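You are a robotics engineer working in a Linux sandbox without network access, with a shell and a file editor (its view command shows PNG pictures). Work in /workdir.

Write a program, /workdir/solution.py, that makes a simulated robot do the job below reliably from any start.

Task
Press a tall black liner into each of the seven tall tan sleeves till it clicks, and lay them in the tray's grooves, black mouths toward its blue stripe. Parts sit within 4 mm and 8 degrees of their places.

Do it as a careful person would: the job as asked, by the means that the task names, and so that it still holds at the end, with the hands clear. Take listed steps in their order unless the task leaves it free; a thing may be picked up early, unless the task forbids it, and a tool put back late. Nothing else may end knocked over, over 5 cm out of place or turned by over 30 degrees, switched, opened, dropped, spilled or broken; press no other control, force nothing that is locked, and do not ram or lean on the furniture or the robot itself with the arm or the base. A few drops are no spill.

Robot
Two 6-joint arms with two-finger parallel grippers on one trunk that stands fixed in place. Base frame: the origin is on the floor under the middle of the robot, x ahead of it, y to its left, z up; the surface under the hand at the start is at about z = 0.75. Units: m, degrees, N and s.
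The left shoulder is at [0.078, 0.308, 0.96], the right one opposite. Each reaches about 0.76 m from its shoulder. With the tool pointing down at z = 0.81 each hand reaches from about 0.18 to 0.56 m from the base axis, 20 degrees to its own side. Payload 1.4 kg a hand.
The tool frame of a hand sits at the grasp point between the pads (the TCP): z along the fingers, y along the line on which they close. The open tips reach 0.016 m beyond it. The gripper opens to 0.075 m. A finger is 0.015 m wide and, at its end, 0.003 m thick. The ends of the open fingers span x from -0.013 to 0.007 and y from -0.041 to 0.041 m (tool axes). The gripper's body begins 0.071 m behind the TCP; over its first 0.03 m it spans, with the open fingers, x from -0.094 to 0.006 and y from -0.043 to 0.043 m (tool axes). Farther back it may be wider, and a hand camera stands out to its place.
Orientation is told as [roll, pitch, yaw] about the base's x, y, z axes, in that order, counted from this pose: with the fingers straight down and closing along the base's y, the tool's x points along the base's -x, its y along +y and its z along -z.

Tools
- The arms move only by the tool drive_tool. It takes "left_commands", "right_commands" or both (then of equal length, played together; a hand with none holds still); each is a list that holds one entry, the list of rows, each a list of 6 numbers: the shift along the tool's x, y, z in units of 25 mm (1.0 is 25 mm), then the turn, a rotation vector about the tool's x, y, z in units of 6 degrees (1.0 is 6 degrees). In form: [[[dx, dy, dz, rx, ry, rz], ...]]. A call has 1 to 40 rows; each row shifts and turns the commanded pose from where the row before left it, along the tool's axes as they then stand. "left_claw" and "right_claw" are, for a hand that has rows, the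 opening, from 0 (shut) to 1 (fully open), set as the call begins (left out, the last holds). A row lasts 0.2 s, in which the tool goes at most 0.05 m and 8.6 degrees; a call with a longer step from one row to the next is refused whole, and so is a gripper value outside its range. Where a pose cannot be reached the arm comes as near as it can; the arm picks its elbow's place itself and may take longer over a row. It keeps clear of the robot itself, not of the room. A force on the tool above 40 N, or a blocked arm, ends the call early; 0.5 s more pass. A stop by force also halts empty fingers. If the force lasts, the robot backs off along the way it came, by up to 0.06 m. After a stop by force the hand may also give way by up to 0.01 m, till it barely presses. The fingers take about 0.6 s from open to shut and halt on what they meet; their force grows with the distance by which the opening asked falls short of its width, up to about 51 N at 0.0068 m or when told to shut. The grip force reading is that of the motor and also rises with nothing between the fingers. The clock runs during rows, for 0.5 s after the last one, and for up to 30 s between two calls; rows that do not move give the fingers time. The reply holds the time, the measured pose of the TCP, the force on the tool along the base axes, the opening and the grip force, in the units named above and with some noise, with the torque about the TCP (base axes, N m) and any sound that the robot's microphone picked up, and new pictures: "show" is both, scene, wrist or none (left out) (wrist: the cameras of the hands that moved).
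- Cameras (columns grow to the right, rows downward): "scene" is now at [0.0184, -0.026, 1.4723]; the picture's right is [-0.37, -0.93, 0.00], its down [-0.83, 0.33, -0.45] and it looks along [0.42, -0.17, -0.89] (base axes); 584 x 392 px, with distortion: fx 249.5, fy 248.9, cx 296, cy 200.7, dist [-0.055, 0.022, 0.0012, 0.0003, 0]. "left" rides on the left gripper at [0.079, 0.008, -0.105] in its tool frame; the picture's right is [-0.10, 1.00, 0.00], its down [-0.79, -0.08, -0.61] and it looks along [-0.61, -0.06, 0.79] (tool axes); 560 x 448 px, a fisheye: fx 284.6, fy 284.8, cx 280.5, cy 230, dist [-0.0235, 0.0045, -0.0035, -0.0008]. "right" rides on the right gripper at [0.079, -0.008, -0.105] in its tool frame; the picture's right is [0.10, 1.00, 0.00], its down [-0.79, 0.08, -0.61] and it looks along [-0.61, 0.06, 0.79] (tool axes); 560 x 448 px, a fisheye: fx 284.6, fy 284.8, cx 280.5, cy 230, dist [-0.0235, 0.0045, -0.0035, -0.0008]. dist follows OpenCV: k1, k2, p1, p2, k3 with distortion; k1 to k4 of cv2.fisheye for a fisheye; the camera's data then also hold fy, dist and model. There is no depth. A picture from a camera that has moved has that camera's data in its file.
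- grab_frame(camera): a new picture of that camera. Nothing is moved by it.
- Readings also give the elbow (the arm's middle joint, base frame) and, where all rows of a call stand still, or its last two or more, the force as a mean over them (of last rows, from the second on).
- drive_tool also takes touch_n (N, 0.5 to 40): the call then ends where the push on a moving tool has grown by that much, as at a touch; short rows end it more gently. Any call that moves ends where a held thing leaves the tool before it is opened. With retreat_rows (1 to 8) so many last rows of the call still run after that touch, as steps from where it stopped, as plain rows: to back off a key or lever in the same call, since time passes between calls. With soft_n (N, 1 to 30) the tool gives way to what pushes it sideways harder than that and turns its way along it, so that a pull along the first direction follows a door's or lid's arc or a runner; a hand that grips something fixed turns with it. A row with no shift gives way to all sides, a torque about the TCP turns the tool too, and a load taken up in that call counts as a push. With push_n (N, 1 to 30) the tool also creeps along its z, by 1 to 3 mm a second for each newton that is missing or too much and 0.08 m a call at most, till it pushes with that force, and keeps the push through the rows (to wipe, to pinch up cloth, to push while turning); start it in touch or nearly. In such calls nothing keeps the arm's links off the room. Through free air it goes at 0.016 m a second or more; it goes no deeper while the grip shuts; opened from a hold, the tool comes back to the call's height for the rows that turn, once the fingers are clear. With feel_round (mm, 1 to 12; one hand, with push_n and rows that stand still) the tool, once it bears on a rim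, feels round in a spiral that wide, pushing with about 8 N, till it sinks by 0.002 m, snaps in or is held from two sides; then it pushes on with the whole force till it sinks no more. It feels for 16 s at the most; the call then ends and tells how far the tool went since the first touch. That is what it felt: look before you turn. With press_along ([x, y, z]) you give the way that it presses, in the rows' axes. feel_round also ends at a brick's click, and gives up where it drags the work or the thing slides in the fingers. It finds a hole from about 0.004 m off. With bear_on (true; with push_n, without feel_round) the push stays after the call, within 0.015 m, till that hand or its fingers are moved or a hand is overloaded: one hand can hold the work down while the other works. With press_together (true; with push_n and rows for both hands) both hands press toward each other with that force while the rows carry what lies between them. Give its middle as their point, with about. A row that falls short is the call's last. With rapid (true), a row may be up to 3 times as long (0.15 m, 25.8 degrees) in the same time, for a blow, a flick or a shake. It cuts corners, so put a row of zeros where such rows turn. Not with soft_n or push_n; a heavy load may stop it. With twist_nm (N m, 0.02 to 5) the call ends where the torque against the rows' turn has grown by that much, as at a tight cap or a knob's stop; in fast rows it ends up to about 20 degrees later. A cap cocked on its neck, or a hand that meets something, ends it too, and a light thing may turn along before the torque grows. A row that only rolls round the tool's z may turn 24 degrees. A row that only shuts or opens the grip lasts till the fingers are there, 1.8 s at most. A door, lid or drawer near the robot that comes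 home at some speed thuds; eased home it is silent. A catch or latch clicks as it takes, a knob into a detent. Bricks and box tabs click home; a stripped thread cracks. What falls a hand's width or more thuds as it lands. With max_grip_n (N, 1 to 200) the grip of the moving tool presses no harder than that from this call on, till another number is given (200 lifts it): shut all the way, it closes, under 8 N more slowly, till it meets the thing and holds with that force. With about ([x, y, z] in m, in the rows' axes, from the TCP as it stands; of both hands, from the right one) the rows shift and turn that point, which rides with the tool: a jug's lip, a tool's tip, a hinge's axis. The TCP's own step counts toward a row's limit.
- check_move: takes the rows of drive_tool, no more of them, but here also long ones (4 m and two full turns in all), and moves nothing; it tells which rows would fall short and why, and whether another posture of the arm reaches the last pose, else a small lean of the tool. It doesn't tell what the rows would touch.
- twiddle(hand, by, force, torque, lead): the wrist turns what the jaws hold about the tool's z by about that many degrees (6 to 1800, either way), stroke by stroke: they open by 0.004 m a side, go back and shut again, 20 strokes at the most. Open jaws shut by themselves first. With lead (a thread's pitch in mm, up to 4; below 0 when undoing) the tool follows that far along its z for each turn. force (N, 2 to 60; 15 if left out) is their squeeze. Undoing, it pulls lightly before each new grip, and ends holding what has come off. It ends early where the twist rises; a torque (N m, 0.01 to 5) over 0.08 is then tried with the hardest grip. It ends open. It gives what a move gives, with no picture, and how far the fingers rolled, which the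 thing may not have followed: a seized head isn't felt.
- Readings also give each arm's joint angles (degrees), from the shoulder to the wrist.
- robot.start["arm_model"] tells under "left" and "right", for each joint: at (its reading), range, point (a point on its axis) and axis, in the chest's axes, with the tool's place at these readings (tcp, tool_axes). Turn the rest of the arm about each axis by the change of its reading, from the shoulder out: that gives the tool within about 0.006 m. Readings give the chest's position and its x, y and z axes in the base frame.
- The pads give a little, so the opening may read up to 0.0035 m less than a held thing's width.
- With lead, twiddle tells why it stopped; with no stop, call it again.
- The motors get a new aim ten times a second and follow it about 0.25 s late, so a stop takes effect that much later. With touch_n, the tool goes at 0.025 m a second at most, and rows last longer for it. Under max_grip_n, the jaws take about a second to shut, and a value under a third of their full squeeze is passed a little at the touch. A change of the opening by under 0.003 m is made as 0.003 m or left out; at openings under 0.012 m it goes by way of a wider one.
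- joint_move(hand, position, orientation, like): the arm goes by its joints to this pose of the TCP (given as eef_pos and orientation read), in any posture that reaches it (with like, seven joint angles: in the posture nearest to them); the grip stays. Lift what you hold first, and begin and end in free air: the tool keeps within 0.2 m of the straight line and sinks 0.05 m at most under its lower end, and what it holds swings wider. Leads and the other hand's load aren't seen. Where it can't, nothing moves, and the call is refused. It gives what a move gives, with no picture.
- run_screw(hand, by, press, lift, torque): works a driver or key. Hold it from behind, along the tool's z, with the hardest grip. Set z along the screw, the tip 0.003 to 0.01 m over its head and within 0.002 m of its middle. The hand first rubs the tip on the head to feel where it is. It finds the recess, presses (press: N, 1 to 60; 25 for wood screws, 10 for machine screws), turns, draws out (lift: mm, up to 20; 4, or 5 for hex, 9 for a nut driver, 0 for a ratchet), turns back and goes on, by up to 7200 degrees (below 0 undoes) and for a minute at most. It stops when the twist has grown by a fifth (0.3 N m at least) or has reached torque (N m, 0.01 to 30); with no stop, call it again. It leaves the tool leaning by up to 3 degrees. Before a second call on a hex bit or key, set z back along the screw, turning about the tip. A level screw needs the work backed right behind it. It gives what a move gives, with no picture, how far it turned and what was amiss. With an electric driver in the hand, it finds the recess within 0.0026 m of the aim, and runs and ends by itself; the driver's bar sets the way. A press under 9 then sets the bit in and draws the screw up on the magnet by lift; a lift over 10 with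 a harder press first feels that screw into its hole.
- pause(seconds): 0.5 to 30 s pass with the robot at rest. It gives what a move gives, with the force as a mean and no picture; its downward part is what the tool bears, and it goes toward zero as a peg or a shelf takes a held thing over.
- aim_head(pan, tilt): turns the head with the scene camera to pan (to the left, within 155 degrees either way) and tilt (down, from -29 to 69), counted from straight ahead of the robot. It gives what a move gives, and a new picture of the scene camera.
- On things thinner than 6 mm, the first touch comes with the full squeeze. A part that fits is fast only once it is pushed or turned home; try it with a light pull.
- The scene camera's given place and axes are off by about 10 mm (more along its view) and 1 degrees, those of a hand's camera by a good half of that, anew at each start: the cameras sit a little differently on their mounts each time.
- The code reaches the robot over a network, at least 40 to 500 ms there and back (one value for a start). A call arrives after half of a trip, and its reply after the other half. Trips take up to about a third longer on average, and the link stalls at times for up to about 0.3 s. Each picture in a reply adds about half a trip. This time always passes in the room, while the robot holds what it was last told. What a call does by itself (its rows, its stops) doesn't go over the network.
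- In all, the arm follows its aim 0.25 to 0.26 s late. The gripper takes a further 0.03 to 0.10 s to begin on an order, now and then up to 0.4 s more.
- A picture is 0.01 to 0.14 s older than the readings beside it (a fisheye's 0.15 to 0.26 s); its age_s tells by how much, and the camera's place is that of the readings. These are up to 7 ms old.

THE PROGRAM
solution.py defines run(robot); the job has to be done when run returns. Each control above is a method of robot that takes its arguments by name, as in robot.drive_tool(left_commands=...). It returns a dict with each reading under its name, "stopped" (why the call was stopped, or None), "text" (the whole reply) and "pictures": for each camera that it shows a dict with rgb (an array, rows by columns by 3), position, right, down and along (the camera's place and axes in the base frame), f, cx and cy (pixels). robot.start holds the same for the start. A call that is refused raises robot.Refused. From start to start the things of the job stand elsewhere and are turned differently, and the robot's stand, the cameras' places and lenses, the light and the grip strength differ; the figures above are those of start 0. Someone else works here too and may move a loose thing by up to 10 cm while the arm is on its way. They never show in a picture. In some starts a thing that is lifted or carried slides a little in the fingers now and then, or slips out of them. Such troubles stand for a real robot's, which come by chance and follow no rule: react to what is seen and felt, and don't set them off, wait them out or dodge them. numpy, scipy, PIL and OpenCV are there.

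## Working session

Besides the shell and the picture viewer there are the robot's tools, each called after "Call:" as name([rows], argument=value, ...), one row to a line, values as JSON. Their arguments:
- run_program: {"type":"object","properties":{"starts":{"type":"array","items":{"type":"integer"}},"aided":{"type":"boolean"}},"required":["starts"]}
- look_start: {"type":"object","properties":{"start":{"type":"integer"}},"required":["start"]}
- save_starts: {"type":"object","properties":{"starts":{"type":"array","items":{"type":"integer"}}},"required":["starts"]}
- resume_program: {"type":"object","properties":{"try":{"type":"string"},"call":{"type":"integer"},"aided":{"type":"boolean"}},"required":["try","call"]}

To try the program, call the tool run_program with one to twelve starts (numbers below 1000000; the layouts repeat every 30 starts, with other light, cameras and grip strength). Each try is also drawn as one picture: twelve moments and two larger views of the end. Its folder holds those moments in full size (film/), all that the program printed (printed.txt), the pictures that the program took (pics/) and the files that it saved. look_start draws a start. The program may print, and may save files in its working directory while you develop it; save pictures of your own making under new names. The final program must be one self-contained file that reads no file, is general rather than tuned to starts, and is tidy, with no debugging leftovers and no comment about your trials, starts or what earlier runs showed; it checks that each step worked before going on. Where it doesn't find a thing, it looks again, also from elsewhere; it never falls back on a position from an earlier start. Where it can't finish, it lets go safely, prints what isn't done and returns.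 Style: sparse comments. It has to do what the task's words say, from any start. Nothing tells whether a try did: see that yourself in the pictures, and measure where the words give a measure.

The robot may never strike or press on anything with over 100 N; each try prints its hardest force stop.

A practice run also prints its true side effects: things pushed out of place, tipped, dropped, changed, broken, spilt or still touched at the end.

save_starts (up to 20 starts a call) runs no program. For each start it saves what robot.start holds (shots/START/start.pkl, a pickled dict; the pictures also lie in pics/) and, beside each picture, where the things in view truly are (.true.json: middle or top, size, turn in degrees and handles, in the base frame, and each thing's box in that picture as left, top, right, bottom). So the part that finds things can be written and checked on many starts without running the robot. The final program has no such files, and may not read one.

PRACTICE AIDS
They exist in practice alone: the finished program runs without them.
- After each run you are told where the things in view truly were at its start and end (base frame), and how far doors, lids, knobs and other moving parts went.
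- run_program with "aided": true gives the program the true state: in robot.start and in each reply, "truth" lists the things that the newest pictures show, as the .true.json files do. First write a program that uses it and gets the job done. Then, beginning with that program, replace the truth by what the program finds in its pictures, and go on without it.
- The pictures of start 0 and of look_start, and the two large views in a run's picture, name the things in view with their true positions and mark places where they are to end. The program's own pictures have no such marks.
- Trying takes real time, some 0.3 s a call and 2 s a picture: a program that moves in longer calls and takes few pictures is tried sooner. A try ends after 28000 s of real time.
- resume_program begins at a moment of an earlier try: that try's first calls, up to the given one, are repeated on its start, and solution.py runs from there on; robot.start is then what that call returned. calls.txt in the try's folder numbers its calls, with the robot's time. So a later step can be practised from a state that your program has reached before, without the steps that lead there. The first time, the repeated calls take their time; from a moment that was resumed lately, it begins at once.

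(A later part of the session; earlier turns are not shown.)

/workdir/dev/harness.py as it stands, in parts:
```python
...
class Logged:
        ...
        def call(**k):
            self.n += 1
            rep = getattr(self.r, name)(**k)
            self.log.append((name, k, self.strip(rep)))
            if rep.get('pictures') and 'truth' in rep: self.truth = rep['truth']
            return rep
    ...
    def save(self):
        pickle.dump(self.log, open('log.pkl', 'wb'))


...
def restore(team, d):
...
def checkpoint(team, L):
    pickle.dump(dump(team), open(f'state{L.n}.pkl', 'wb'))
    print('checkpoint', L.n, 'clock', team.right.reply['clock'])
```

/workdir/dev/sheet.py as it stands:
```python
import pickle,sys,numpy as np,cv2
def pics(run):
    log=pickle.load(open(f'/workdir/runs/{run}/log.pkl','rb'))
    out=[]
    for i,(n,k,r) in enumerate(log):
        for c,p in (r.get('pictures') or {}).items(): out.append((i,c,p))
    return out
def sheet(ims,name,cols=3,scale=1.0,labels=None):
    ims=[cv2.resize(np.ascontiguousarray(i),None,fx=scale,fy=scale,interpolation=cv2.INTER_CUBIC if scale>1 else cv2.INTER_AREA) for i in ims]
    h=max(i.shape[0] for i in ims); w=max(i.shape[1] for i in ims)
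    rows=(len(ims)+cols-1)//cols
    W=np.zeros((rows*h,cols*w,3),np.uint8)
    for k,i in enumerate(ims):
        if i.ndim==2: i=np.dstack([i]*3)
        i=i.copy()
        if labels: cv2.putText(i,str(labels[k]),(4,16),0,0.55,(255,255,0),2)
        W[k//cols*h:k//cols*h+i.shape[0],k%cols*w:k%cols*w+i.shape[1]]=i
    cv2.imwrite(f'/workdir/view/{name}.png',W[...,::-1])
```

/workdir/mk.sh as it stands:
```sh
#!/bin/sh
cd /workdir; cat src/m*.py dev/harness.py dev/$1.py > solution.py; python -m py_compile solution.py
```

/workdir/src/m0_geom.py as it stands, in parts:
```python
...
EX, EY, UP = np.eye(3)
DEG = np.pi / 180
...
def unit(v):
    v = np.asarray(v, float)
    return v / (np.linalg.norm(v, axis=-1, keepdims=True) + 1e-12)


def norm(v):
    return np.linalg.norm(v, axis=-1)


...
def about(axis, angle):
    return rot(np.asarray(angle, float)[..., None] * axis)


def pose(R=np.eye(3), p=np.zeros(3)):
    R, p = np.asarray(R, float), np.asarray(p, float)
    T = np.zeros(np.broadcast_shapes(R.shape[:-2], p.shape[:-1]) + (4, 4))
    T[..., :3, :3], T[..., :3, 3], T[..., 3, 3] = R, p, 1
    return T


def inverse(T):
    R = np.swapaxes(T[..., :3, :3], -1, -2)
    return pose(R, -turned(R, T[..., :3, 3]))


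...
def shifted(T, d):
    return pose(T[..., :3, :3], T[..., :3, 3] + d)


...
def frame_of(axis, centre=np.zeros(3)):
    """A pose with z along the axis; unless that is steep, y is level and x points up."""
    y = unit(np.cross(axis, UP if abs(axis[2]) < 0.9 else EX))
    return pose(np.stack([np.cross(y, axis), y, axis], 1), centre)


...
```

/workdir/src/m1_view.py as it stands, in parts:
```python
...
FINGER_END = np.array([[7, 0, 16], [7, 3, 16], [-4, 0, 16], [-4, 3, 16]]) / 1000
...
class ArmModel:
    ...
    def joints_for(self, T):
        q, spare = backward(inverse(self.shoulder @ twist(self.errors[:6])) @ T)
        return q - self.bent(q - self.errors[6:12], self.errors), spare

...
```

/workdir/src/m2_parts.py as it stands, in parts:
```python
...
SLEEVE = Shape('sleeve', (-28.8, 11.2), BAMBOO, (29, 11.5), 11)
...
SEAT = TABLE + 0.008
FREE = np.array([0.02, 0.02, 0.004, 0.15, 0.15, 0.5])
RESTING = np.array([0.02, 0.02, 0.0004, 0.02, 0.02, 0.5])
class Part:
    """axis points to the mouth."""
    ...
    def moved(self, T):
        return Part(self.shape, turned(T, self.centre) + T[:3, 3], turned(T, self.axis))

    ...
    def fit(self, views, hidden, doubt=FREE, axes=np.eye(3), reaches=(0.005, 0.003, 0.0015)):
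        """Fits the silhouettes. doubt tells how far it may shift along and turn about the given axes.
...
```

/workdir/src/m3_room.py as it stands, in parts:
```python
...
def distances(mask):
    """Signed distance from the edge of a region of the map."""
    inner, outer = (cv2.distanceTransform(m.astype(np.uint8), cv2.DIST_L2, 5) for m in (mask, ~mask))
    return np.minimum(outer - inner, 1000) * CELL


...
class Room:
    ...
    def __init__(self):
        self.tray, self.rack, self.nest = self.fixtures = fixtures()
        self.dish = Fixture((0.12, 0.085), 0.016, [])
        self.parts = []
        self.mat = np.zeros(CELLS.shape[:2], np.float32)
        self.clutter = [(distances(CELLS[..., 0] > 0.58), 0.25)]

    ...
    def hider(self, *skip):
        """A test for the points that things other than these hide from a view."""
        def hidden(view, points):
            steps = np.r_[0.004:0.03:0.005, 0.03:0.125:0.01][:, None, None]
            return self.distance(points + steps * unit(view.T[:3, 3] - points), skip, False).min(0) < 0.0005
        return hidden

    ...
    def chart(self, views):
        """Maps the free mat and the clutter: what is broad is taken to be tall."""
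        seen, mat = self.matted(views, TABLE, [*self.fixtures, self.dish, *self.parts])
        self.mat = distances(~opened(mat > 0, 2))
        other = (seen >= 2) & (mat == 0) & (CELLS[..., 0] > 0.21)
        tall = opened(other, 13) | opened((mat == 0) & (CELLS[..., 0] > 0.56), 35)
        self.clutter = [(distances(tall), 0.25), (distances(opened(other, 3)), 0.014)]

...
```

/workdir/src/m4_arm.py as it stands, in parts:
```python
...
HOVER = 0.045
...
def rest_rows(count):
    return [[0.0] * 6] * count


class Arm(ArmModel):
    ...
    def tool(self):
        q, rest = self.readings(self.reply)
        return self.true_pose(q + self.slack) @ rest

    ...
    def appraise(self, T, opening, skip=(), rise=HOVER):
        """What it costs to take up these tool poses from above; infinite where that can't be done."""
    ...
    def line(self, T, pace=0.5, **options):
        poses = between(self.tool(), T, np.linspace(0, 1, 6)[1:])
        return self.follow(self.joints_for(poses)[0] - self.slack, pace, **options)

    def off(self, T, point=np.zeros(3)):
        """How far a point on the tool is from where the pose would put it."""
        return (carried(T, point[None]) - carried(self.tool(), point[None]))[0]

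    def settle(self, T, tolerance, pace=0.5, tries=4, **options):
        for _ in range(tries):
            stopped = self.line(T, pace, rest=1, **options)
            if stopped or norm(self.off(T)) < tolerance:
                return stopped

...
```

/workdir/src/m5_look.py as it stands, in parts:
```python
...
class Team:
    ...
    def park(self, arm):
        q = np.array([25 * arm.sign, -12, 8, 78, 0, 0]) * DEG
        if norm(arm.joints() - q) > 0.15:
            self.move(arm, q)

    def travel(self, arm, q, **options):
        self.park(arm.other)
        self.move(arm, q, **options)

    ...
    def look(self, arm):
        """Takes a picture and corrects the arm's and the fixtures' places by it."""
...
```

Call:
run_program(starts=[0,1], aided=true)

```text
start 0: the program ran to its end; ended at 79 s after 19 calls; force stops 0; side effects: none; picture: runs/010_start0/film.png
truly, at the start (base frame, m): striped grooved tray middle [0.238, -0.129, 0.756], turned -91.0 degrees; tall tan sleeve middle [0.503, 0.184, 0.783], turned -89.0 degrees; tall tan sleeve middle [0.507, 0.13, 0.783], turned -89.0 degrees; tall tan sleeve middle [0.503, 0.076, 0.783], turned -89.0 degrees; tall tan sleeve middle [0.507, 0.022, 0.783], turned -89.0 degrees; tall tan sleeve middle [0.429, 0.022, 0.783], turned -89.0 degrees; tall tan sleeve middle [0.431, 0.165, 0.766], turned -80.0 degrees; tall tan sleeve middle [0.432, 0.101, 0.766], turned -95.0 degrees; tall black liner middle [0.491, -0.065, 0.76], turned -79.0 degrees; tall black liner middle [0.34, -0.117, 0.761], turned -140.0 degrees; tall black liner middle [0.523, -0.35, 0.76], turned -53.0 degrees; tall black liner middle [0.59, -0.346, 0.761], turned -127.0 degrees; tall black liner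 middle [0.333, -0.219, 0.761], turned -95.0 degrees; tall black liner middle [0.522, -0.139, 0.761], turned -167.0 degrees; tall black liner middle [0.395, -0.449, 0.761], turned -4.0 degrees; liner rack middle [0.44, -0.275, 0.758], turned -90.0 degrees
truly, at the end (base frame, m): striped grooved tray middle [0.238, -0.129, 0.756], turned -91.0 degrees; tall tan sleeve middle [0.503, 0.184, 0.783], turned -89.0 degrees; tall tan sleeve middle [0.507, 0.13, 0.783], turned -89.0 degrees; tall tan sleeve middle [0.503, 0.076, 0.783], turned -89.0 degrees; tall tan sleeve middle [0.507, 0.022, 0.783], turned -89.0 degrees; tall tan sleeve middle [0.429, 0.022, 0.783], turned -89.0 degrees; tall tan sleeve middle [0.431, 0.165, 0.766], turned -80.0 degrees; tall tan sleeve middle [0.432, 0.101, 0.766], turned -95.0 degrees; tall black liner middle [0.491, -0.065, 0.76], turned -79.0 degrees; tall black liner middle [0.34, -0.117, 0.761], turned -140.0 degrees; tall black liner middle [0.523, -0.35, 0.76], turned -53.0 degrees; tall black liner middle [0.59, -0.346, 0.761], turned -127.0 degrees; tall black liner middle [0.333, -0.219, 0.761], turned -95.0 degrees; tall black liner middle [0.522, -0.139, 0.761], turned -167.0 degrees; tall black liner middle [0.395, -0.449, 0.761], turned -4.0 degrees; green hose plug middle [0.235, -0.524, 0.756], turned -178.0 degrees
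array([ 431.4 ,  -99.94, -181.54]), array([465.,  90.,  90.])]
   sleeve [511.     9.73 783.4 ] [ 0.01 -0.01  1.  ] 0.0
   sleeve [508.57  63.59 784.07] [-0.01  0.   -1.  ] 0.04
   sleeve [513.2  117.19 784.14] [-0.01  0.   -1.  ] 0.09
   liner [ 341.65 -124.46  760.11] [ 0.78  0.62 -0.08] 0.58
   liner [ 522.08 -150.94  760.77] [ 0.98  0.19 -0.04] 0.46
   sleeve [433.15  11.59 784.88] [-0.    0.01 -1.  ] 0.01
   liner [492.63 -76.83 759.93] [0.96 0.29 0.  ] 0.36
   sleeve [510.84 171.25 783.42] [ 0.01 -0.    1.  ] 0.05
   liner [ 388.58 -456.68  761.72] [-0.98  0.17  0.14] 0.21
   sleeve [438.97 154.62 766.66] [-0.99 -0.14  0.  ] 0.8
   sleeve [438.27  90.57 766.2 ] [-0.99  0.12  0.02] 0.8
   liner [ 331.68 -225.67  761.16] [0.11 0.99 0.01] 0.47
   liner [ 518.27 -361.21  759.94] [ 0.86  0.5  -0.1 ] 0.35
   liner [ 585.6  -359.45  759.11] [0.6  0.8  0.06] 0.28
checkpoint 19 clock 78.4
.............................................................................................................................................................................................................................................................................................................................................................................................................................................................................................................................................................................................................................................................................................................................................................................................................................................................................................................................................................................................................................................................................................................................................................................................................................................................................................................................................................................................................................................................................................................................................................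...................................................................................................

start 1: the program ran to its end; ended at 83 s after 18 calls; force stops 0; side effects: none; picture: runs/010_start1/film.png
truly, at the start (base frame, m): striped grooved tray middle [0.284, -0.041, 0.756], turned -87.0 degrees; tall tan sleeve middle [0.496, 0.133, 0.783], turned -87.0 degrees; tall tan sleeve middle [0.502, 0.079, 0.783], turned -87.0 degrees; tall tan sleeve middle [0.5, 0.025, 0.783], turned -87.0 degrees; tall tan sleeve middle [0.506, -0.029, 0.783], turned -87.0 degrees; tall tan sleeve middle [0.428, -0.032, 0.783], turned -87.0 degrees; tall tan sleeve middle [0.425, 0.112, 0.766], turned -78.0 degrees; tall tan sleeve middle [0.428, 0.047, 0.766], turned -93.0 degrees; tall black liner middle [0.493, -0.476, 0.761], turned -33.0 degrees; tall black liner middle [0.523, -0.178, 0.761], turned 51.0 degrees; tall black liner middle [0.31, -0.458, 0.761], turned -110.0 degrees; tall black liner middle [0.54, -0.383, 0.761], turned 94.0 degrees; tall black liner middle [0.241, -0.256, 0.761], turned -6.0 degrees; tall black liner middle [0.381, -0.494, 0.761], turned 70.0 degrees; tall black liner middle [0.319, -0.322, 0.761], turned -105.0 degrees; liner rack middle [0.44, -0.325, 0.758], turned -90.0 degrees
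truly, at the end (base frame, m): striped grooved tray middle [0.284, -0.041, 0.756], turned -87.0 degrees; tall tan sleeve middle [0.496, 0.133, 0.783], turned -87.0 degrees; tall tan sleeve middle [0.502, 0.079, 0.783], turned -87.0 degrees; tall tan sleeve middle [0.5, 0.025, 0.783], turned -87.0 degrees; tall tan sleeve middle [0.506, -0.029, 0.783], turned -87.0 degrees; tall tan sleeve middle [0.428, -0.032, 0.783], turned -87.0 degrees; tall tan sleeve middle [0.425, 0.112, 0.766], turned -78.0 degrees; tall tan sleeve middle [0.428, 0.047, 0.766], turned -93.0 degrees; tall black liner middle [0.493, -0.476, 0.761], turned -33.0 degrees; tall black liner middle [0.523, -0.178, 0.761], turned 51.0 degrees; tall black liner middle [0.31, -0.458, 0.761], turned -110.0 degrees; tall black liner middle [0.54, -0.383, 0.761], turned 94.0 degrees; tall black liner middle [0.241, -0.256, 0.761], turned -6.0 degrees; tall black liner middle [0.381, -0.494, 0.761], turned 70.0 degrees; tall black liner middle [0.319, -0.322, 0.761], turned -105.0 degrees; tall case leaflet middle [0.674, -0.213, 0.885], turned -88.0 degrees
2.])]
   sleeve [504.42  16.05 784.79] [-0.  0. -1.] 0.02
   sleeve [506.98  70.02 784.9 ] [-0. -0. -1.] 0.14
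   sleeve [502.94 123.87 784.48] [-0.01 -0.   -1.  ] 0.13
   sleeve [432.2  104.34 765.98] [-0.98 -0.18  0.01] 0.89
   sleeve [431.23 -39.06 784.4 ] [ 0.01 -0.    1.  ] 0.6
   liner [ 487.68 -483.38  760.38] [-0.83  0.55  0.12] 0.23
   sleeve [433.2   39.95 766.83] [-1.    0.07  0.01] 0.89
   liner [ 240.07 -258.91  761.01] [-0.99  0.13  0.04] 0.42
   liner [ 522.89 -186.48  760.38] [-0.64 -0.76  0.05] 0.22
   liner [ 305.44 -461.52  760.82] [0.32 0.94 0.1 ] 0.37
   liner [ 316.47 -326.02  760.7 ] [0.27 0.96 0.04] 0.41
   liner [ 535.99 -391.33  760.12] [ 0.06 -1.    0.01] 0.34
   liner [ 375.69 -499.01  760.35] [-0.3  -0.95 -0.03] 0.17
   sleeve [508.69 -37.7  785.08] [-0.01  0.   -1.  ] 0.28
   sleeve [ 168.09 -304.35  755.26] [ 0.   -1.    0.08] 0.27
checkpoint 18 clock 83.2
................................................................................................................................................................................................................................................................................................................................................................................................................................................................................................................................................................................................................................................................................................................................................................................................................................................................................................................................................................................................................................................................................................................................................................................................................................................................................................................................................................................................................................................................................................................................................................................................................................................................
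```

```bash
cd /workdir; cat runs/010*/printed.txt | grep -v '^\.\.\.' | cut -c1-200
```

```text
right [26.  0.  7. 71. -9. 36.] {0: [0.31, 0.99], 1: [1.0, 0.99], 2: [1.0, 1.0]} [ 0.04  0.05  0.02 -0.09  0.13 -0.05]
right [ 53.   6.  -5.  75. -13.  61.] {0: [0.67, 0.85], 1: [1.0, 0.99], 2: [1.0, 1.0]} [-0.05  0.    0.01  0.02 -0.04  0.04]
right [ 64.  -4.   2.  83. -25.  65.] {0: [0.52, 0.71], 1: [1.0, 0.96], 2: [1.0, 0.97]} [-0.02  0.    0.   -0.02  0.02  0.04]
right [ 66. -20.  13.  79. -22.  72.] {0: [0.32, 0.58], 1: [1.0, 0.95], 2: [1.0, 0.97]} [-0.   -0.   -0.01  0.03 -0.05 -0.  ]
right [26.  7. -6. 69.  5.  5.] {0: [0.24, 0.92], 1: [1.0, 1.0], 2: [1.0, 1.0]} [ 0.01 -0.01  0.    0.06 -0.03 -0.04]
right [17. -6.  4. 71.  7. -2.] {0: [0.44, 0.97], 1: [1.0, 1.0], 2: [1.0, 1.0]} [-0.01 -0.03 -0.03 -0.01 -0.01  0.01]
right [40. 10.  6. 59. -3. -4.] {0: [0.5, 0.91], 1: [0.79, 0.99], 2: [1.0, 1.0]} [-0.04 -0.    0.01  0.09  0.01  0.14]
right [ 49. -18.  19.  78. -19.  57.] {0: [0.53, 0.72], 1: [1.0, 0.96], 2: [1.0, 1.0]} [-0.01  0.01 -0.   -0.07  0.03 -0.01]
right [35. -7.  5. 78. -4. 32.] {0: [0.82, 1.0], 1: [1.0, 0.99], 2: [1.0, 0.94]} [ 0.08 -0.03 -0.01 -0.01 -0.05 -0.12]
left [-26.  -6.   0.  67.  -2. -22.] {0: [0.11, 1.0], 1: [1.0, 1.0], 2: [1.0, 1.0]} [-0.01 -0.01 -0.03 -0.1  -0.01 -0.03]
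left [ -3.  -2.  13.  75. -41. -80.] {0: [1.0, 1.0], 1: [1.0, 1.0], 2: [1.0, 1.0]} [ 0.    0.02  0.01 -0.    0.1   0.11]
left [ 31.  -1.  17.  70. -43. -97.] {0: [1.0, 1.0], 1: [0.88, 1.0], 2: [1.0, 0.97]} [-0.06 -0.01  0.01  0.02 -0.11  0.04]
left [-12.  35. -26.  51. -44. -94.] {0: [0.83, 0.95], 1: [1.0, 1.0], 2: [1.0, 1.0]} [0.03 0.04 0.04 0.07 0.08 0.02]
left [  27.  -12.   22.   78.  -40. -100.] {0: [1.0, 1.0], 1: [0.65, 0.98], 2: [1.0, 1.0]} [-0.01 -0.01 -0.01 -0.12 -0.01  0.08]
left [-28.  33. -45.  81.   4.   7.] {0: [0.23, 1.0], 1: [1.0, 0.99], 2: [1.0, 1.0]} [-0.06 -0.06 -0.03  0.04 -0.16 -0.17]
left [-48.  37. -46.  59.  -5. -66.] {0: [0.08, 1.0], 1: [1.0, 1.0], 2: [1.0, 1.0]} [ 0.05  0.03  0.04  0.1   0.09 -0.01]
left [-47. -20.  18.  81.  13. -56.] {0: [0.52, 1.0], 1: [1.0, 1.0], 2: [1.0, 1.0]} [ 0.05  0.   -0.03 -0.01  0.03 -0.05]
[ 5.02  0.99  1.32 -0.37 -0.43 -0.6  -1.06 -0.24  0.45  1.29  0.76 -0.49 -4.05  0.87 -9.2  -0.58  0.33 -0.45  0.11 -0.02  0.18 -0.13]
[-5.1  -0.64  2.79 -0.04 -0.76 -0.2  -0.35  0.12  1.11 -4.21 -0.6  -4.81 -3.54 -3.7  -7.78 -0.22 -0.01 -0.06  0.54  0.    0.58 -0.43]
[array([ 238.65, -134.03,  -92.44]), array([ 436.99, -284.8 ,  -91.35]), array([ 431.4 ,  -99.94, -181.54]), array([465.,  90.,  90.])]
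   sleeve [511.     9.73 783.4 ] [ 0.01 -0.01  1.  ] 0.0
   sleeve [508.57  63.59 784.07] [-0.01  0.   -1.  ] 0.04
   sleeve [513.2  117.19 784.14] [-0.01  0.   -1.  ] 0.09
   liner [ 341.65 -124.46  760.11] [ 0.78  0.62 -0.08] 0.58
   liner [ 522.08 -150.94  760.77] [ 0.98  0.19 -0.04] 0.46
   sleeve [433.15  11.59 784.88] [-0.    0.01 -1.  ] 0.01
   liner [492.63 -76.83 759.93] [0.96 0.29 0.  ] 0.36
   sleeve [510.84 171.25 783.42] [ 0.01 -0.    1.  ] 0.05
   liner [ 388.58 -456.68  761.72] [-0.98  0.17  0.14] 0.21
   sleeve [438.97 154.62 766.66] [-0.99 -0.14  0.  ] 0.8
   sleeve [438.27  90.57 766.2 ] [-0.99  0.12  0.02] 0.8
   liner [ 331.68 -225.67  761.16] [0.11 0.99 0.01] 0.47
   liner [ 518.27 -361.21  759.94] [ 0.86  0.5  -0.1 ] 0.35
   liner [ 585.6  -359.45  759.11] [0.6  0.8  0.06] 0.28
checkpoint 19 clock 78.4
right [24.  7.  6. 68.  8. 40.] {0: [1.0, 0.99], 1: [0.89, 0.99], 2: [1.0, 1.0]} [-0.16 -0.05 -0.05  0.02 -0.16 -0.15]
right [ 30. -11.  12.  72.   3.  13.] {0: [1.0, 0.99], 1: [1.0, 0.97], 2: [1.0, 0.97]} [ 0.01 -0.02 -0.07 -0.13 -0.05  0.01]
right [ 69.  33.  -3.  70. -41. -68.] {0: [0.68, 1.0], 1: [1.0, 0.94], 2: [1.0, 1.0]} [ 0.04  0.04  0.03 -0.04  0.08  0.15]
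right [-13.   2.  -9.  79.  -2. -30.] {0: [0.8, 0.88], 1: [1.0, 1.0], 2: [1.0, 1.0]} [ 0.12  0.06  0.05  0.    0.09 -0.09]
right [-10.  13. -21.  82.   8. -58.] {0: [1.0, 0.92], 1: [1.0, 1.0], 2: [1.0, 1.0]} [-0.08 -0.02 -0.    0.05  0.    0.12]
right [ -7.  17. -23.  81.  20. -72.] {0: [1.0, 0.95], 1: [0.71, 1.0], 2: [1.0, 0.94]} [-0.04 -0.01 -0.   -0.05 -0.01  0.04]
right [-31. -16.   8.  80.  22.  12.] {0: [0.11, 1.0], 1: [1.0, 0.97], 2: [1.0, 0.97]} [ 0.03  0.01 -0.01 -0.03 -0.02 -0.05]
right [-33.  -2.   3.  70.  30. -83.] {0: [1.0, 0.87], 1: [1.0, 0.97], 2: [1.0, 0.88]} [ 0.08  0.    0.06  0.18  0.06 -0.02]
left [ -9.   4.   4.  78. -23. -45.] {0: [0.81, 1.0], 1: [1.0, 0.99], 2: [1.0, 1.0]} [ 0.1  -0.03 -0.03 -0.04  0.07  0.09]
left [-36.   1.   2.  67.   9.  -6.] {0: [0.89, 1.0], 1: [1.0, 0.99], 2: [1.0, 0.97]} [ 0.01 -0.01 -0.02  0.01 -0.05 -0.12]
left [-44.  -1.  -6.  79.   1. -26.] {0: [0.97, 1.0], 1: [1.0, 0.98], 2: [1.0, 1.0]} [ 0.06 -0.   -0.02 -0.07  0.12 -0.07]
left [-66.  45. -53.  75.  11. -27.] {0: [0.27, 1.0], 1: [1.0, 0.99], 2: [1.0, 1.0]} [ 0.08  0.02 -0.   -0.03  0.08  0.  ]
left [-35.  38. -52.  82.   6.  -2.] {0: [0.36, 1.0], 1: [1.0, 0.99], 2: [1.0, 1.0]} [-0.16 -0.02 -0.01  0.01 -0.19  0.02]
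left [ 29. -12.  20.  80. -40. -98.] {0: [1.0, 1.0], 1: [0.08, 1.0], 2: [1.0, 1.0]} [-0.1   0.01  0.03 -0.    0.02  0.13]
left [-56.   3.  -0.  83.  11. -58.] {0: [1.0, 1.0], 1: [1.0, 0.99], 2: [1.0, 0.97]} [ 0.09  0.02  0.01 -0.02  0.02 -0.14]
left [-44.  41. -45.  56. -18.  87.] {0: [0.62, 0.98], 1: [1.0, 1.0], 2: [1.0, 1.0]} [-0.08  0.02  0.05  0.14 -0.07  0.07]
[  2.96   1.25  -7.2   -0.19  -0.24  -0.1   -0.17  -0.35  -1.32   2.09  -1.52  -2.46   6.19 -11.34   1.94   0.37  -0.03  -0.38   0.24  -0.15   0.17  -0.68]
[-3.19 -0.95  5.48  0.18 -0.96 -0.41 -0.73  0.65  0.82 -3.58  0.36  1.05  5.27 -3.73  5.58  0.4  -0.19  0.11  0.41  0.03  0.55 -0.32]
[array([287.51, -45.79, -88.07]), array([ 437.53, -331.82,  -91.14]), array([ 431.2 , -147.22, -181.19]), array([459.,  42.,  92.])]
   sleeve [504.42  16.05 784.79] [-0.  0. -1.] 0.02
   sleeve [506.98  70.02 784.9 ] [-0. -0. -1.] 0.14
   sleeve [502.94 123.87 784.48] [-0.01 -0.   -1.  ] 0.13
   sleeve [432.2  104.34 765.98] [-0.98 -0.18  0.01] 0.89
   sleeve [431.23 -39.06 784.4 ] [ 0.01 -0.    1.  ] 0.6
   liner [ 487.68 -483.38  760.38] [-0.83  0.55  0.12] 0.23
   sleeve [433.2   39.95 766.83] [-1.    0.07  0.01] 0.89
   liner [ 240.07 -258.91  761.01] [-0.99  0.13  0.04] 0.42
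   liner [ 522.89 -186.48  760.38] [-0.64 -0.76  0.05] 0.22
   liner [ 305.44 -461.52  760.82] [0.32 0.94 0.1 ] 0.37
   liner [ 316.47 -326.02  760.7 ] [0.27 0.96 0.04] 0.41
   liner [ 535.99 -391.33  760.12] [ 0.06 -1.    0.01] 0.34
   liner [ 375.69 -499.01  760.35] [-0.3  -0.95 -0.03] 0.17
   sleeve [508.69 -37.7  785.08] [-0.01  0.   -1.  ] 0.28
   sleeve [ 168.09 -304.35  755.26] [ 0.   -1.    0.08] 0.27
checkpoint 18 clock 83.2
```

```bash
cd /workdir; cat > src/m6_hand.py <<'EOF'


# ---------------------------------------------------------------- picking and placing

SQUEEZE = 25
IN_HAND = np.array([0.003, 0.0003, 0.003, 0.02, 0.1, 0.02])


def grip(slant, flip, along, depth=0.0065):
    """The tool's pose in a part's frame. slant is 0 from the mouth and 90 from the side; with flip 1 the camera
    is on the mouth's side; the fingertips lie at along and reach depth beyond the axis."""
    z = -np.array([np.sin(slant * DEG), 0, np.cos(slant * DEG)])
    R = np.stack([np.cross(flip * EY, z), flip * EY, z], 1)
    tips = FINGER_END[::2] @ R.T
    return pose(R, [-depth - tips[:, 0].min(), 0, along - tips[:, 2].mean()])


def grip_of(held):
    y = unit(EY - held.axis[1] * held.axis)
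    y = y if np.cross(y, held.axis)[2] < 0 else -y
    return inverse(pose(np.stack([np.cross(y, held.axis), y, held.axis], 1), held.centre))


def stances(part, grips):
    """Tool poses for each grip and each turn about the part's axis."""
    turns = np.arange(0, 360, 10) if abs(part.axis[2]) > 0.7 else np.array([0, -6, 6, -12, 12])
    return frame_of(part.axis, part.centre) @ pose(about(UP, turns * DEG)) @ grips[..., None, :, :]


def nearest_stance(part, grip_pose, T):
    """The tool pose for this grip whose turn about the part's axis is most like T's."""
    frame = frame_of(part.axis, part.centre)
    M = (inverse(frame) @ T @ inverse(grip_pose))[:2, :2]
    return frame @ pose(about(UP, np.arctan2(M[1, 0] - M[0, 1], M[0, 0] + M[1, 1]))) @ grip_pose


class Hands(Team):
    def see_held(self, arm, view):
        """Fits the held part in the picture; gives the share of its outline that was found."""
        part = arm.held.moved(view.tool)
        in_view, share = part.fit([view], self.room.hider(), IN_HAND, view.tool[:3, :3], (0.003, 0.002, 0.001))
        arm.held = part.moved(inverse(view.tool))
        return in_view, share

    def pick(self, arm, part, grip_pose, T, opening):
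        self.travel(arm, arm.joints_for(shifted(T, HOVER * UP))[0], claw=0.06, look=True)
        view = self.look(arm)
        before = part.centre
        print('pre', part.fit([view], self.room.hider(part), RESTING), (part.centre - before) * 1e3, view.slack / DEG, len(view.marks))
        T = nearest_stance(part, grip_pose, T)
        arm.settle(shifted(T, 0.02 * UP), 0.0015, claw=opening)
        arm.settle(T, 0.001, pace=0.3)
        print('at', arm.off(T) * 1e3, arm.reply[arm.side + '_ft_force'])
        arm.call(rest_rows(2), claw=0, max_grip_n=SQUEEZE)
        print('closed', arm.opening(), arm.reply[arm.side + '_gripper_force'], arm.off(T) * 1e3)
        held = part.moved(inverse(arm.tool()))
        print('held', held.centre * 1e3, held.axis)
        arm.held = Part(part.shape, held.centre * [1, 0, 1], held.axis * [1, 0, 1])
        self.room.parts.remove(part)
        arm.line(shifted(T, HOVER * UP), rest=2, show='wrist')
        view = self.look(arm)
        print('in hand', self.see_held(arm, view), arm.held.centre * 1e3, arm.held.axis, arm.opening())
EOF
python - <<'EOF'
p='/workdir/dev/harness.py'; s=open(p).read()
s+='''

_out = open('out.txt', 'w', buffering=1)
_print = print
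def print(*a): _print(*a, file=_out)
def report_error(): _out.write(traceback.format_exc()); _print(traceback.format_exc()[-400:])
def fmt(x): return np.round(x, 2)
'''
open(p,'w').write(s)
p='/workdir/src/m3_room.py'; s=open(p).read()
s=s.replace("0.58), 0.25)","0.58), 0.28)").replace("(distances(tall), 0.25)","(distances(tall), 0.28)")
open(p,'w').write(s)
EOF
cat > dev/x2.py <<'EOF'


def choose(team, arm, part, target, grips, gap=0.012, skip2=()):
    opening = 2 * part.shape.waist + gap
    A, B = stances(part, grips), stances(target, grips)
    a, b = arm.appraise(A, opening, (part,)), arm.appraise(B, opening - 0.004, skip2 + (part,))
    total = a.min(1) + b.min(1)
    print('plan', fmt(a.min(1)), fmt(b.min(1)))
    g = np.argmin(total)
    return grips[g], A[g, a[g].argmin()], opening, total[g]


def to_target(team, arm, target, skip=(), hover=HOVER):
    B = stances(target, grip_of(arm.held))
    b = arm.appraise(B, arm.opening() + 0.008, skip)
    print('place cost', b.min())
    T = B[b.argmin()]
    team.travel(arm, arm.joints_for(shifted(T, hover * UP))[0], pace=0.7, look=True)
    return T


def tell(L, team, what):
    for t in L.truth:
        if norm(np.array(t['centre'][:2]) - [0.43, -0.09]) < 0.03: print('   truth', what, t['name'], t['centre'], 'tilt', t['tilt'], t['foot_top_z'])


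def run(robot):
    L = Logged(robot, 19)
    try:
        L.start = pickle.load(open('/workdir/shots/0/start.pkl', 'rb'))
        team = Hands(L); restore(team, pickle.load(open('/workdir/runs/010_start0/state19.pkl', 'rb')))
        for a in team.arms: a.reply = dict(robot.start, pictures={})
        room = team.room
        for p in room.parts:
            if p.axis[2] < -.9: p.axis = -p.axis
        arm = team.left
        part = min((p for p in room.parts if p.shape is SLEEVE), key=lambda p: norm(p.centre[:2] - [.43, 0.01]))
        target = Part(SLEEVE, np.r_[room.nest.where[:2], SEAT + 0.029], UP)
        grips = np.array([grip(a, f, 0.008) for a in (0, 15, 30) for f in (-1, 1)])
        g, T, opening, cost = choose(team, arm, part, target, grips)
        team.pick(arm, part, g, T, opening)
        T = to_target(team, arm, target, hover=0.03)
        for k in range(2):
            view = team.look(arm)
            print('over nest', team.see_held(arm, view), arm.held.centre * 1e3, arm.held.axis, view.slack / DEG, len(view.marks))
            target.centre[:2] = room.nest.where[:2]
            T = nearest_stance(target, grip_of(arm.held), T)
            arm.settle(shifted(T, 0.015 * UP), 0.0007, pace=0.3)
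            print('off', arm.off(shifted(T, 0.015 * UP)) * 1e3)
        for dz in (0.01, 0.006, 0.003, 0.001, -0.001, -0.003):
            arm.line(shifted(T, dz * UP), pace=0.2, rest=1)
            print(dz, arm.off(T) * 1e3, arm.reply['left_ft_force'])
        team.look(arm); tell(L, team, 'seated')
        arm.call(rest_rows(1), claw=0.034)
        arm.line(shifted(T, 0.06 * UP), rest=2, show='wrist')
        view = team.look(arm); tell(L, team, 'released')
        print(target.fit([view], room.hider(), FREE), target.centre * 1e3, target.axis, room.nest.where)
        room.parts.append(target)
        team.park(arm)
        checkpoint(team, L)
    except Exception:
        report_error()
    L.save()
EOF
./mk.sh x2
```

```text
(no output)
```

Call:
resume_program(try="010_start0", call=19, aided=true)

```text
start 0: the program ran to its end; ended at 130 s after 29 calls; force stops 0; side effects: none; picture: runs/011_start0/film.png
truly, at the start (base frame, m): striped grooved tray middle [0.238, -0.129, 0.756], turned -91.0 degrees; tall tan sleeve middle [0.503, 0.184, 0.783], turned -89.0 degrees; tall tan sleeve middle [0.507, 0.13, 0.783], turned -89.0 degrees; tall tan sleeve middle [0.503, 0.076, 0.783], turned -89.0 degrees; tall tan sleeve middle [0.507, 0.022, 0.783], turned -89.0 degrees; tall tan sleeve middle [0.429, 0.022, 0.783], turned -89.0 degrees; tall tan sleeve middle [0.431, 0.165, 0.766], turned -80.0 degrees; tall tan sleeve middle [0.432, 0.101, 0.766], turned -95.0 degrees; tall black liner middle [0.491, -0.065, 0.76], turned -79.0 degrees; tall black liner middle [0.34, -0.117, 0.761], turned -140.0 degrees; tall black liner middle [0.523, -0.35, 0.76], turned -53.0 degrees; tall black liner middle [0.59, -0.346, 0.761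], turned -127.0 degrees; tall black liner middle [0.333, -0.219, 0.761], turned -95.0 degrees; tall black liner middle [0.522, -0.139, 0.761], turned -167.0 degrees; tall black liner middle [0.395, -0.449, 0.761], turned -4.0 degrees; liner rack middle [0.44, -0.275, 0.758], turned -90.0 degrees
truly, at the end (base frame, m): striped grooved tray middle [0.238, -0.129, 0.756], turned -91.0 degrees; tall tan sleeve middle [0.503, 0.184, 0.783], turned -89.0 degrees; tall tan sleeve middle [0.507, 0.13, 0.783], turned -89.0 degrees; tall tan sleeve middle [0.503, 0.076, 0.783], turned -89.0 degrees; tall tan sleeve middle [0.507, 0.022, 0.783], turned -89.0 degrees; tall tan sleeve middle [0.443, -0.104, 0.797], turned -71.0 degrees; tall tan sleeve middle [0.431, 0.165, 0.766], turned -80.0 degrees; tall tan sleeve middle [0.432, 0.101, 0.766], turned -95.0 degrees; tall black liner middle [0.491, -0.065, 0.76], turned -79.0 degrees; tall black liner middle [0.34, -0.117, 0.761], turned -140.0 degrees; tall black liner middle [0.523, -0.35, 0.76], turned -53.0 degrees; tall black liner middle [0.59, -0.346, 0.761], turned -127.0 degrees; tall black liner middle [0.333, -0.219, 0.761], turned -95.0 degrees; tall black liner middle [0.522, -0.139, 0.761], turned -167.0 degrees; tall black liner middle [0.395, -0.449, 0.761], turned -4.0 degrees; green hose plug middle [0.235, -0.524, 0.756], turned -178.0 degrees
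```

```bash
cd /workdir; d=$(ls -d runs/* | tail -1); echo $d; cat $d/out.txt | cut -c1-200; ls $d/pics
```

```text
runs/011_start0
plan [0.06 0.06 0.01 0.05 0.   0.04] [ inf  inf  inf 0.38 0.02 0.26]
pre (np.float64(1.0), np.float64(1.0)) [-0.66  2.32 -0.15] [-0.12 -0.01 -0.01  0.06 -0.01 -0.07] 3
at [-0.26  0.01  0.44] [-0.5, -0.7, 0.0]
closed 0.0232 21.2 [ 0.11 -0.38  1.55]
held [ 5.92 -0.06 20.91] [-0.5   0.   -0.87]
in hand (np.float64(0.6923076923076923), np.float64(0.9444444444444444)) [ 4.8   0.1  21.87] [-0.51 -0.   -0.86] 0.0232
place cost 0.025711078962646204
over nest (np.float64(0.6923076923076923), np.float64(0.9444444444444444)) [ 4.47  0.13 22.08] [-0.51 -0.   -0.86] [ 0.03  0.04  0.01 -0.03 -0.01 -0.06] 3
off [-0.25 -0.11  0.83]
over nest (np.float64(0.6923076923076923), np.float64(0.9444444444444444)) [ 4.55  0.09 22.1 ] [-0.52 -0.   -0.85] [ 0.    0.05  0.02 -0.06  0.01 -0.  ] 3
off [-0.45  1.11 -0.56]
0.01 [  0.42   0.3  -13.99] [0.4, 0.8, 0.5]
0.006 [ -0.34   0.28 -10.05] [-3.6, 2.6, 0.6]
0.003 [-0.4   0.12 -9.73] [-0.3, 1.1, 4.7]
0.001 [-0.31  0.41 -9.47] [-3.2, 3.9, 6.6]
-0.001 [-0.58  1.41 -9.3 ] [-6.9, 7.8, 8.7]
-0.003 [-13.12  12.96  -8.22] [-3.1, 2.2, 10.3]
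   truth seated tall tan sleeve [0.443, -0.104, 0.797] tilt 0 [0.768, 0.826]
   truth released tall tan sleeve [0.443, -0.104, 0.797] tilt 0 [0.768, 0.826]
(np.float64(0.7307692307692307), np.float64(0.631578947368421)) [ 441.19 -110.7   784.9 ] [ 0.02 -0.02  1.  ] [ 0.43 -0.1  -3.17]
checkpoint 48 clock 129.8
028_left.json
028_left.png
030_left.json
030_left.png
040_left.json
040_left.png
041_left.json
041_left.png
048_left.json
048_left.png
061_left.json
061_left.png
063_left.json
063_left.png
```

```bash
cd /workdir/dev; cat > crop.py <<'EOF'
import sys,glob,cv2,numpy as np
from sheet import sheet
# usage: crop.py run "n1 n2" x y w h scale cols gain
run=sys.argv[1]; ns=sys.argv[2].split(); x,y,w,h=map(int,sys.argv[3:7]); sc=float(sys.argv[7]); cols=int(sys.argv[8]); g=float(sys.argv[9]) if len(sys.argv)>9 else 1
ims=[];lab=[]
for n in ns:
    for f in sorted(glob.glob(f'/workdir/runs/{run}*/pics/{int(n):03d}_[lr]*.png')):
        im=cv2.imread(f)[::-1,::-1,::-1][y:y+h,x:x+w]; ims.append(np.clip(255*(im/255.)**(1/g),0,255).astype(np.uint8)); lab.append(f.split('/')[-1][:-4])
sheet(ims,'a',cols,sc,lab)
EOF
python crop.py 011 "28 30 40 41 48 61" 140 130 280 260 2 3; cat ../runs/011_start0/calls.txt | tail -32 | tr '\n' ';'
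```

```text
17 69.4 s drive_tool;18 73.7 s drive_tool;19 78.4 s drive_tool;20 83.4 s drive_tool;21 85.2 s drive_tool;22 86.3 s drive_tool;23 87.5 s drive_tool;24 88.7 s drive_tool;25 90.3 s drive_tool;26 91.5 s drive_tool;27 93.2 s drive_tool;28 95.2 s drive_tool;29 98.0 s drive_tool;30 99.8 s drive_tool;31 101.0 s drive_tool;32 102.2 s drive_tool;33 103.3 s drive_tool;34 104.5 s drive_tool;35 105.8 s drive_tool;36 107.0 s drive_tool;37 108.1 s drive_tool;38 109.3 s drive_tool;39 110.8 s drive_tool;40 112.1 s drive_tool;41 113.5 s drive_tool;42 114.9 s drive_tool;43 116.5 s drive_tool;44 118.6 s drive_tool;45 119.8 s drive_tool;46 121.2 s drive_tool;47 123.8 s drive_tool;48 129.8 s drive_tool;
```

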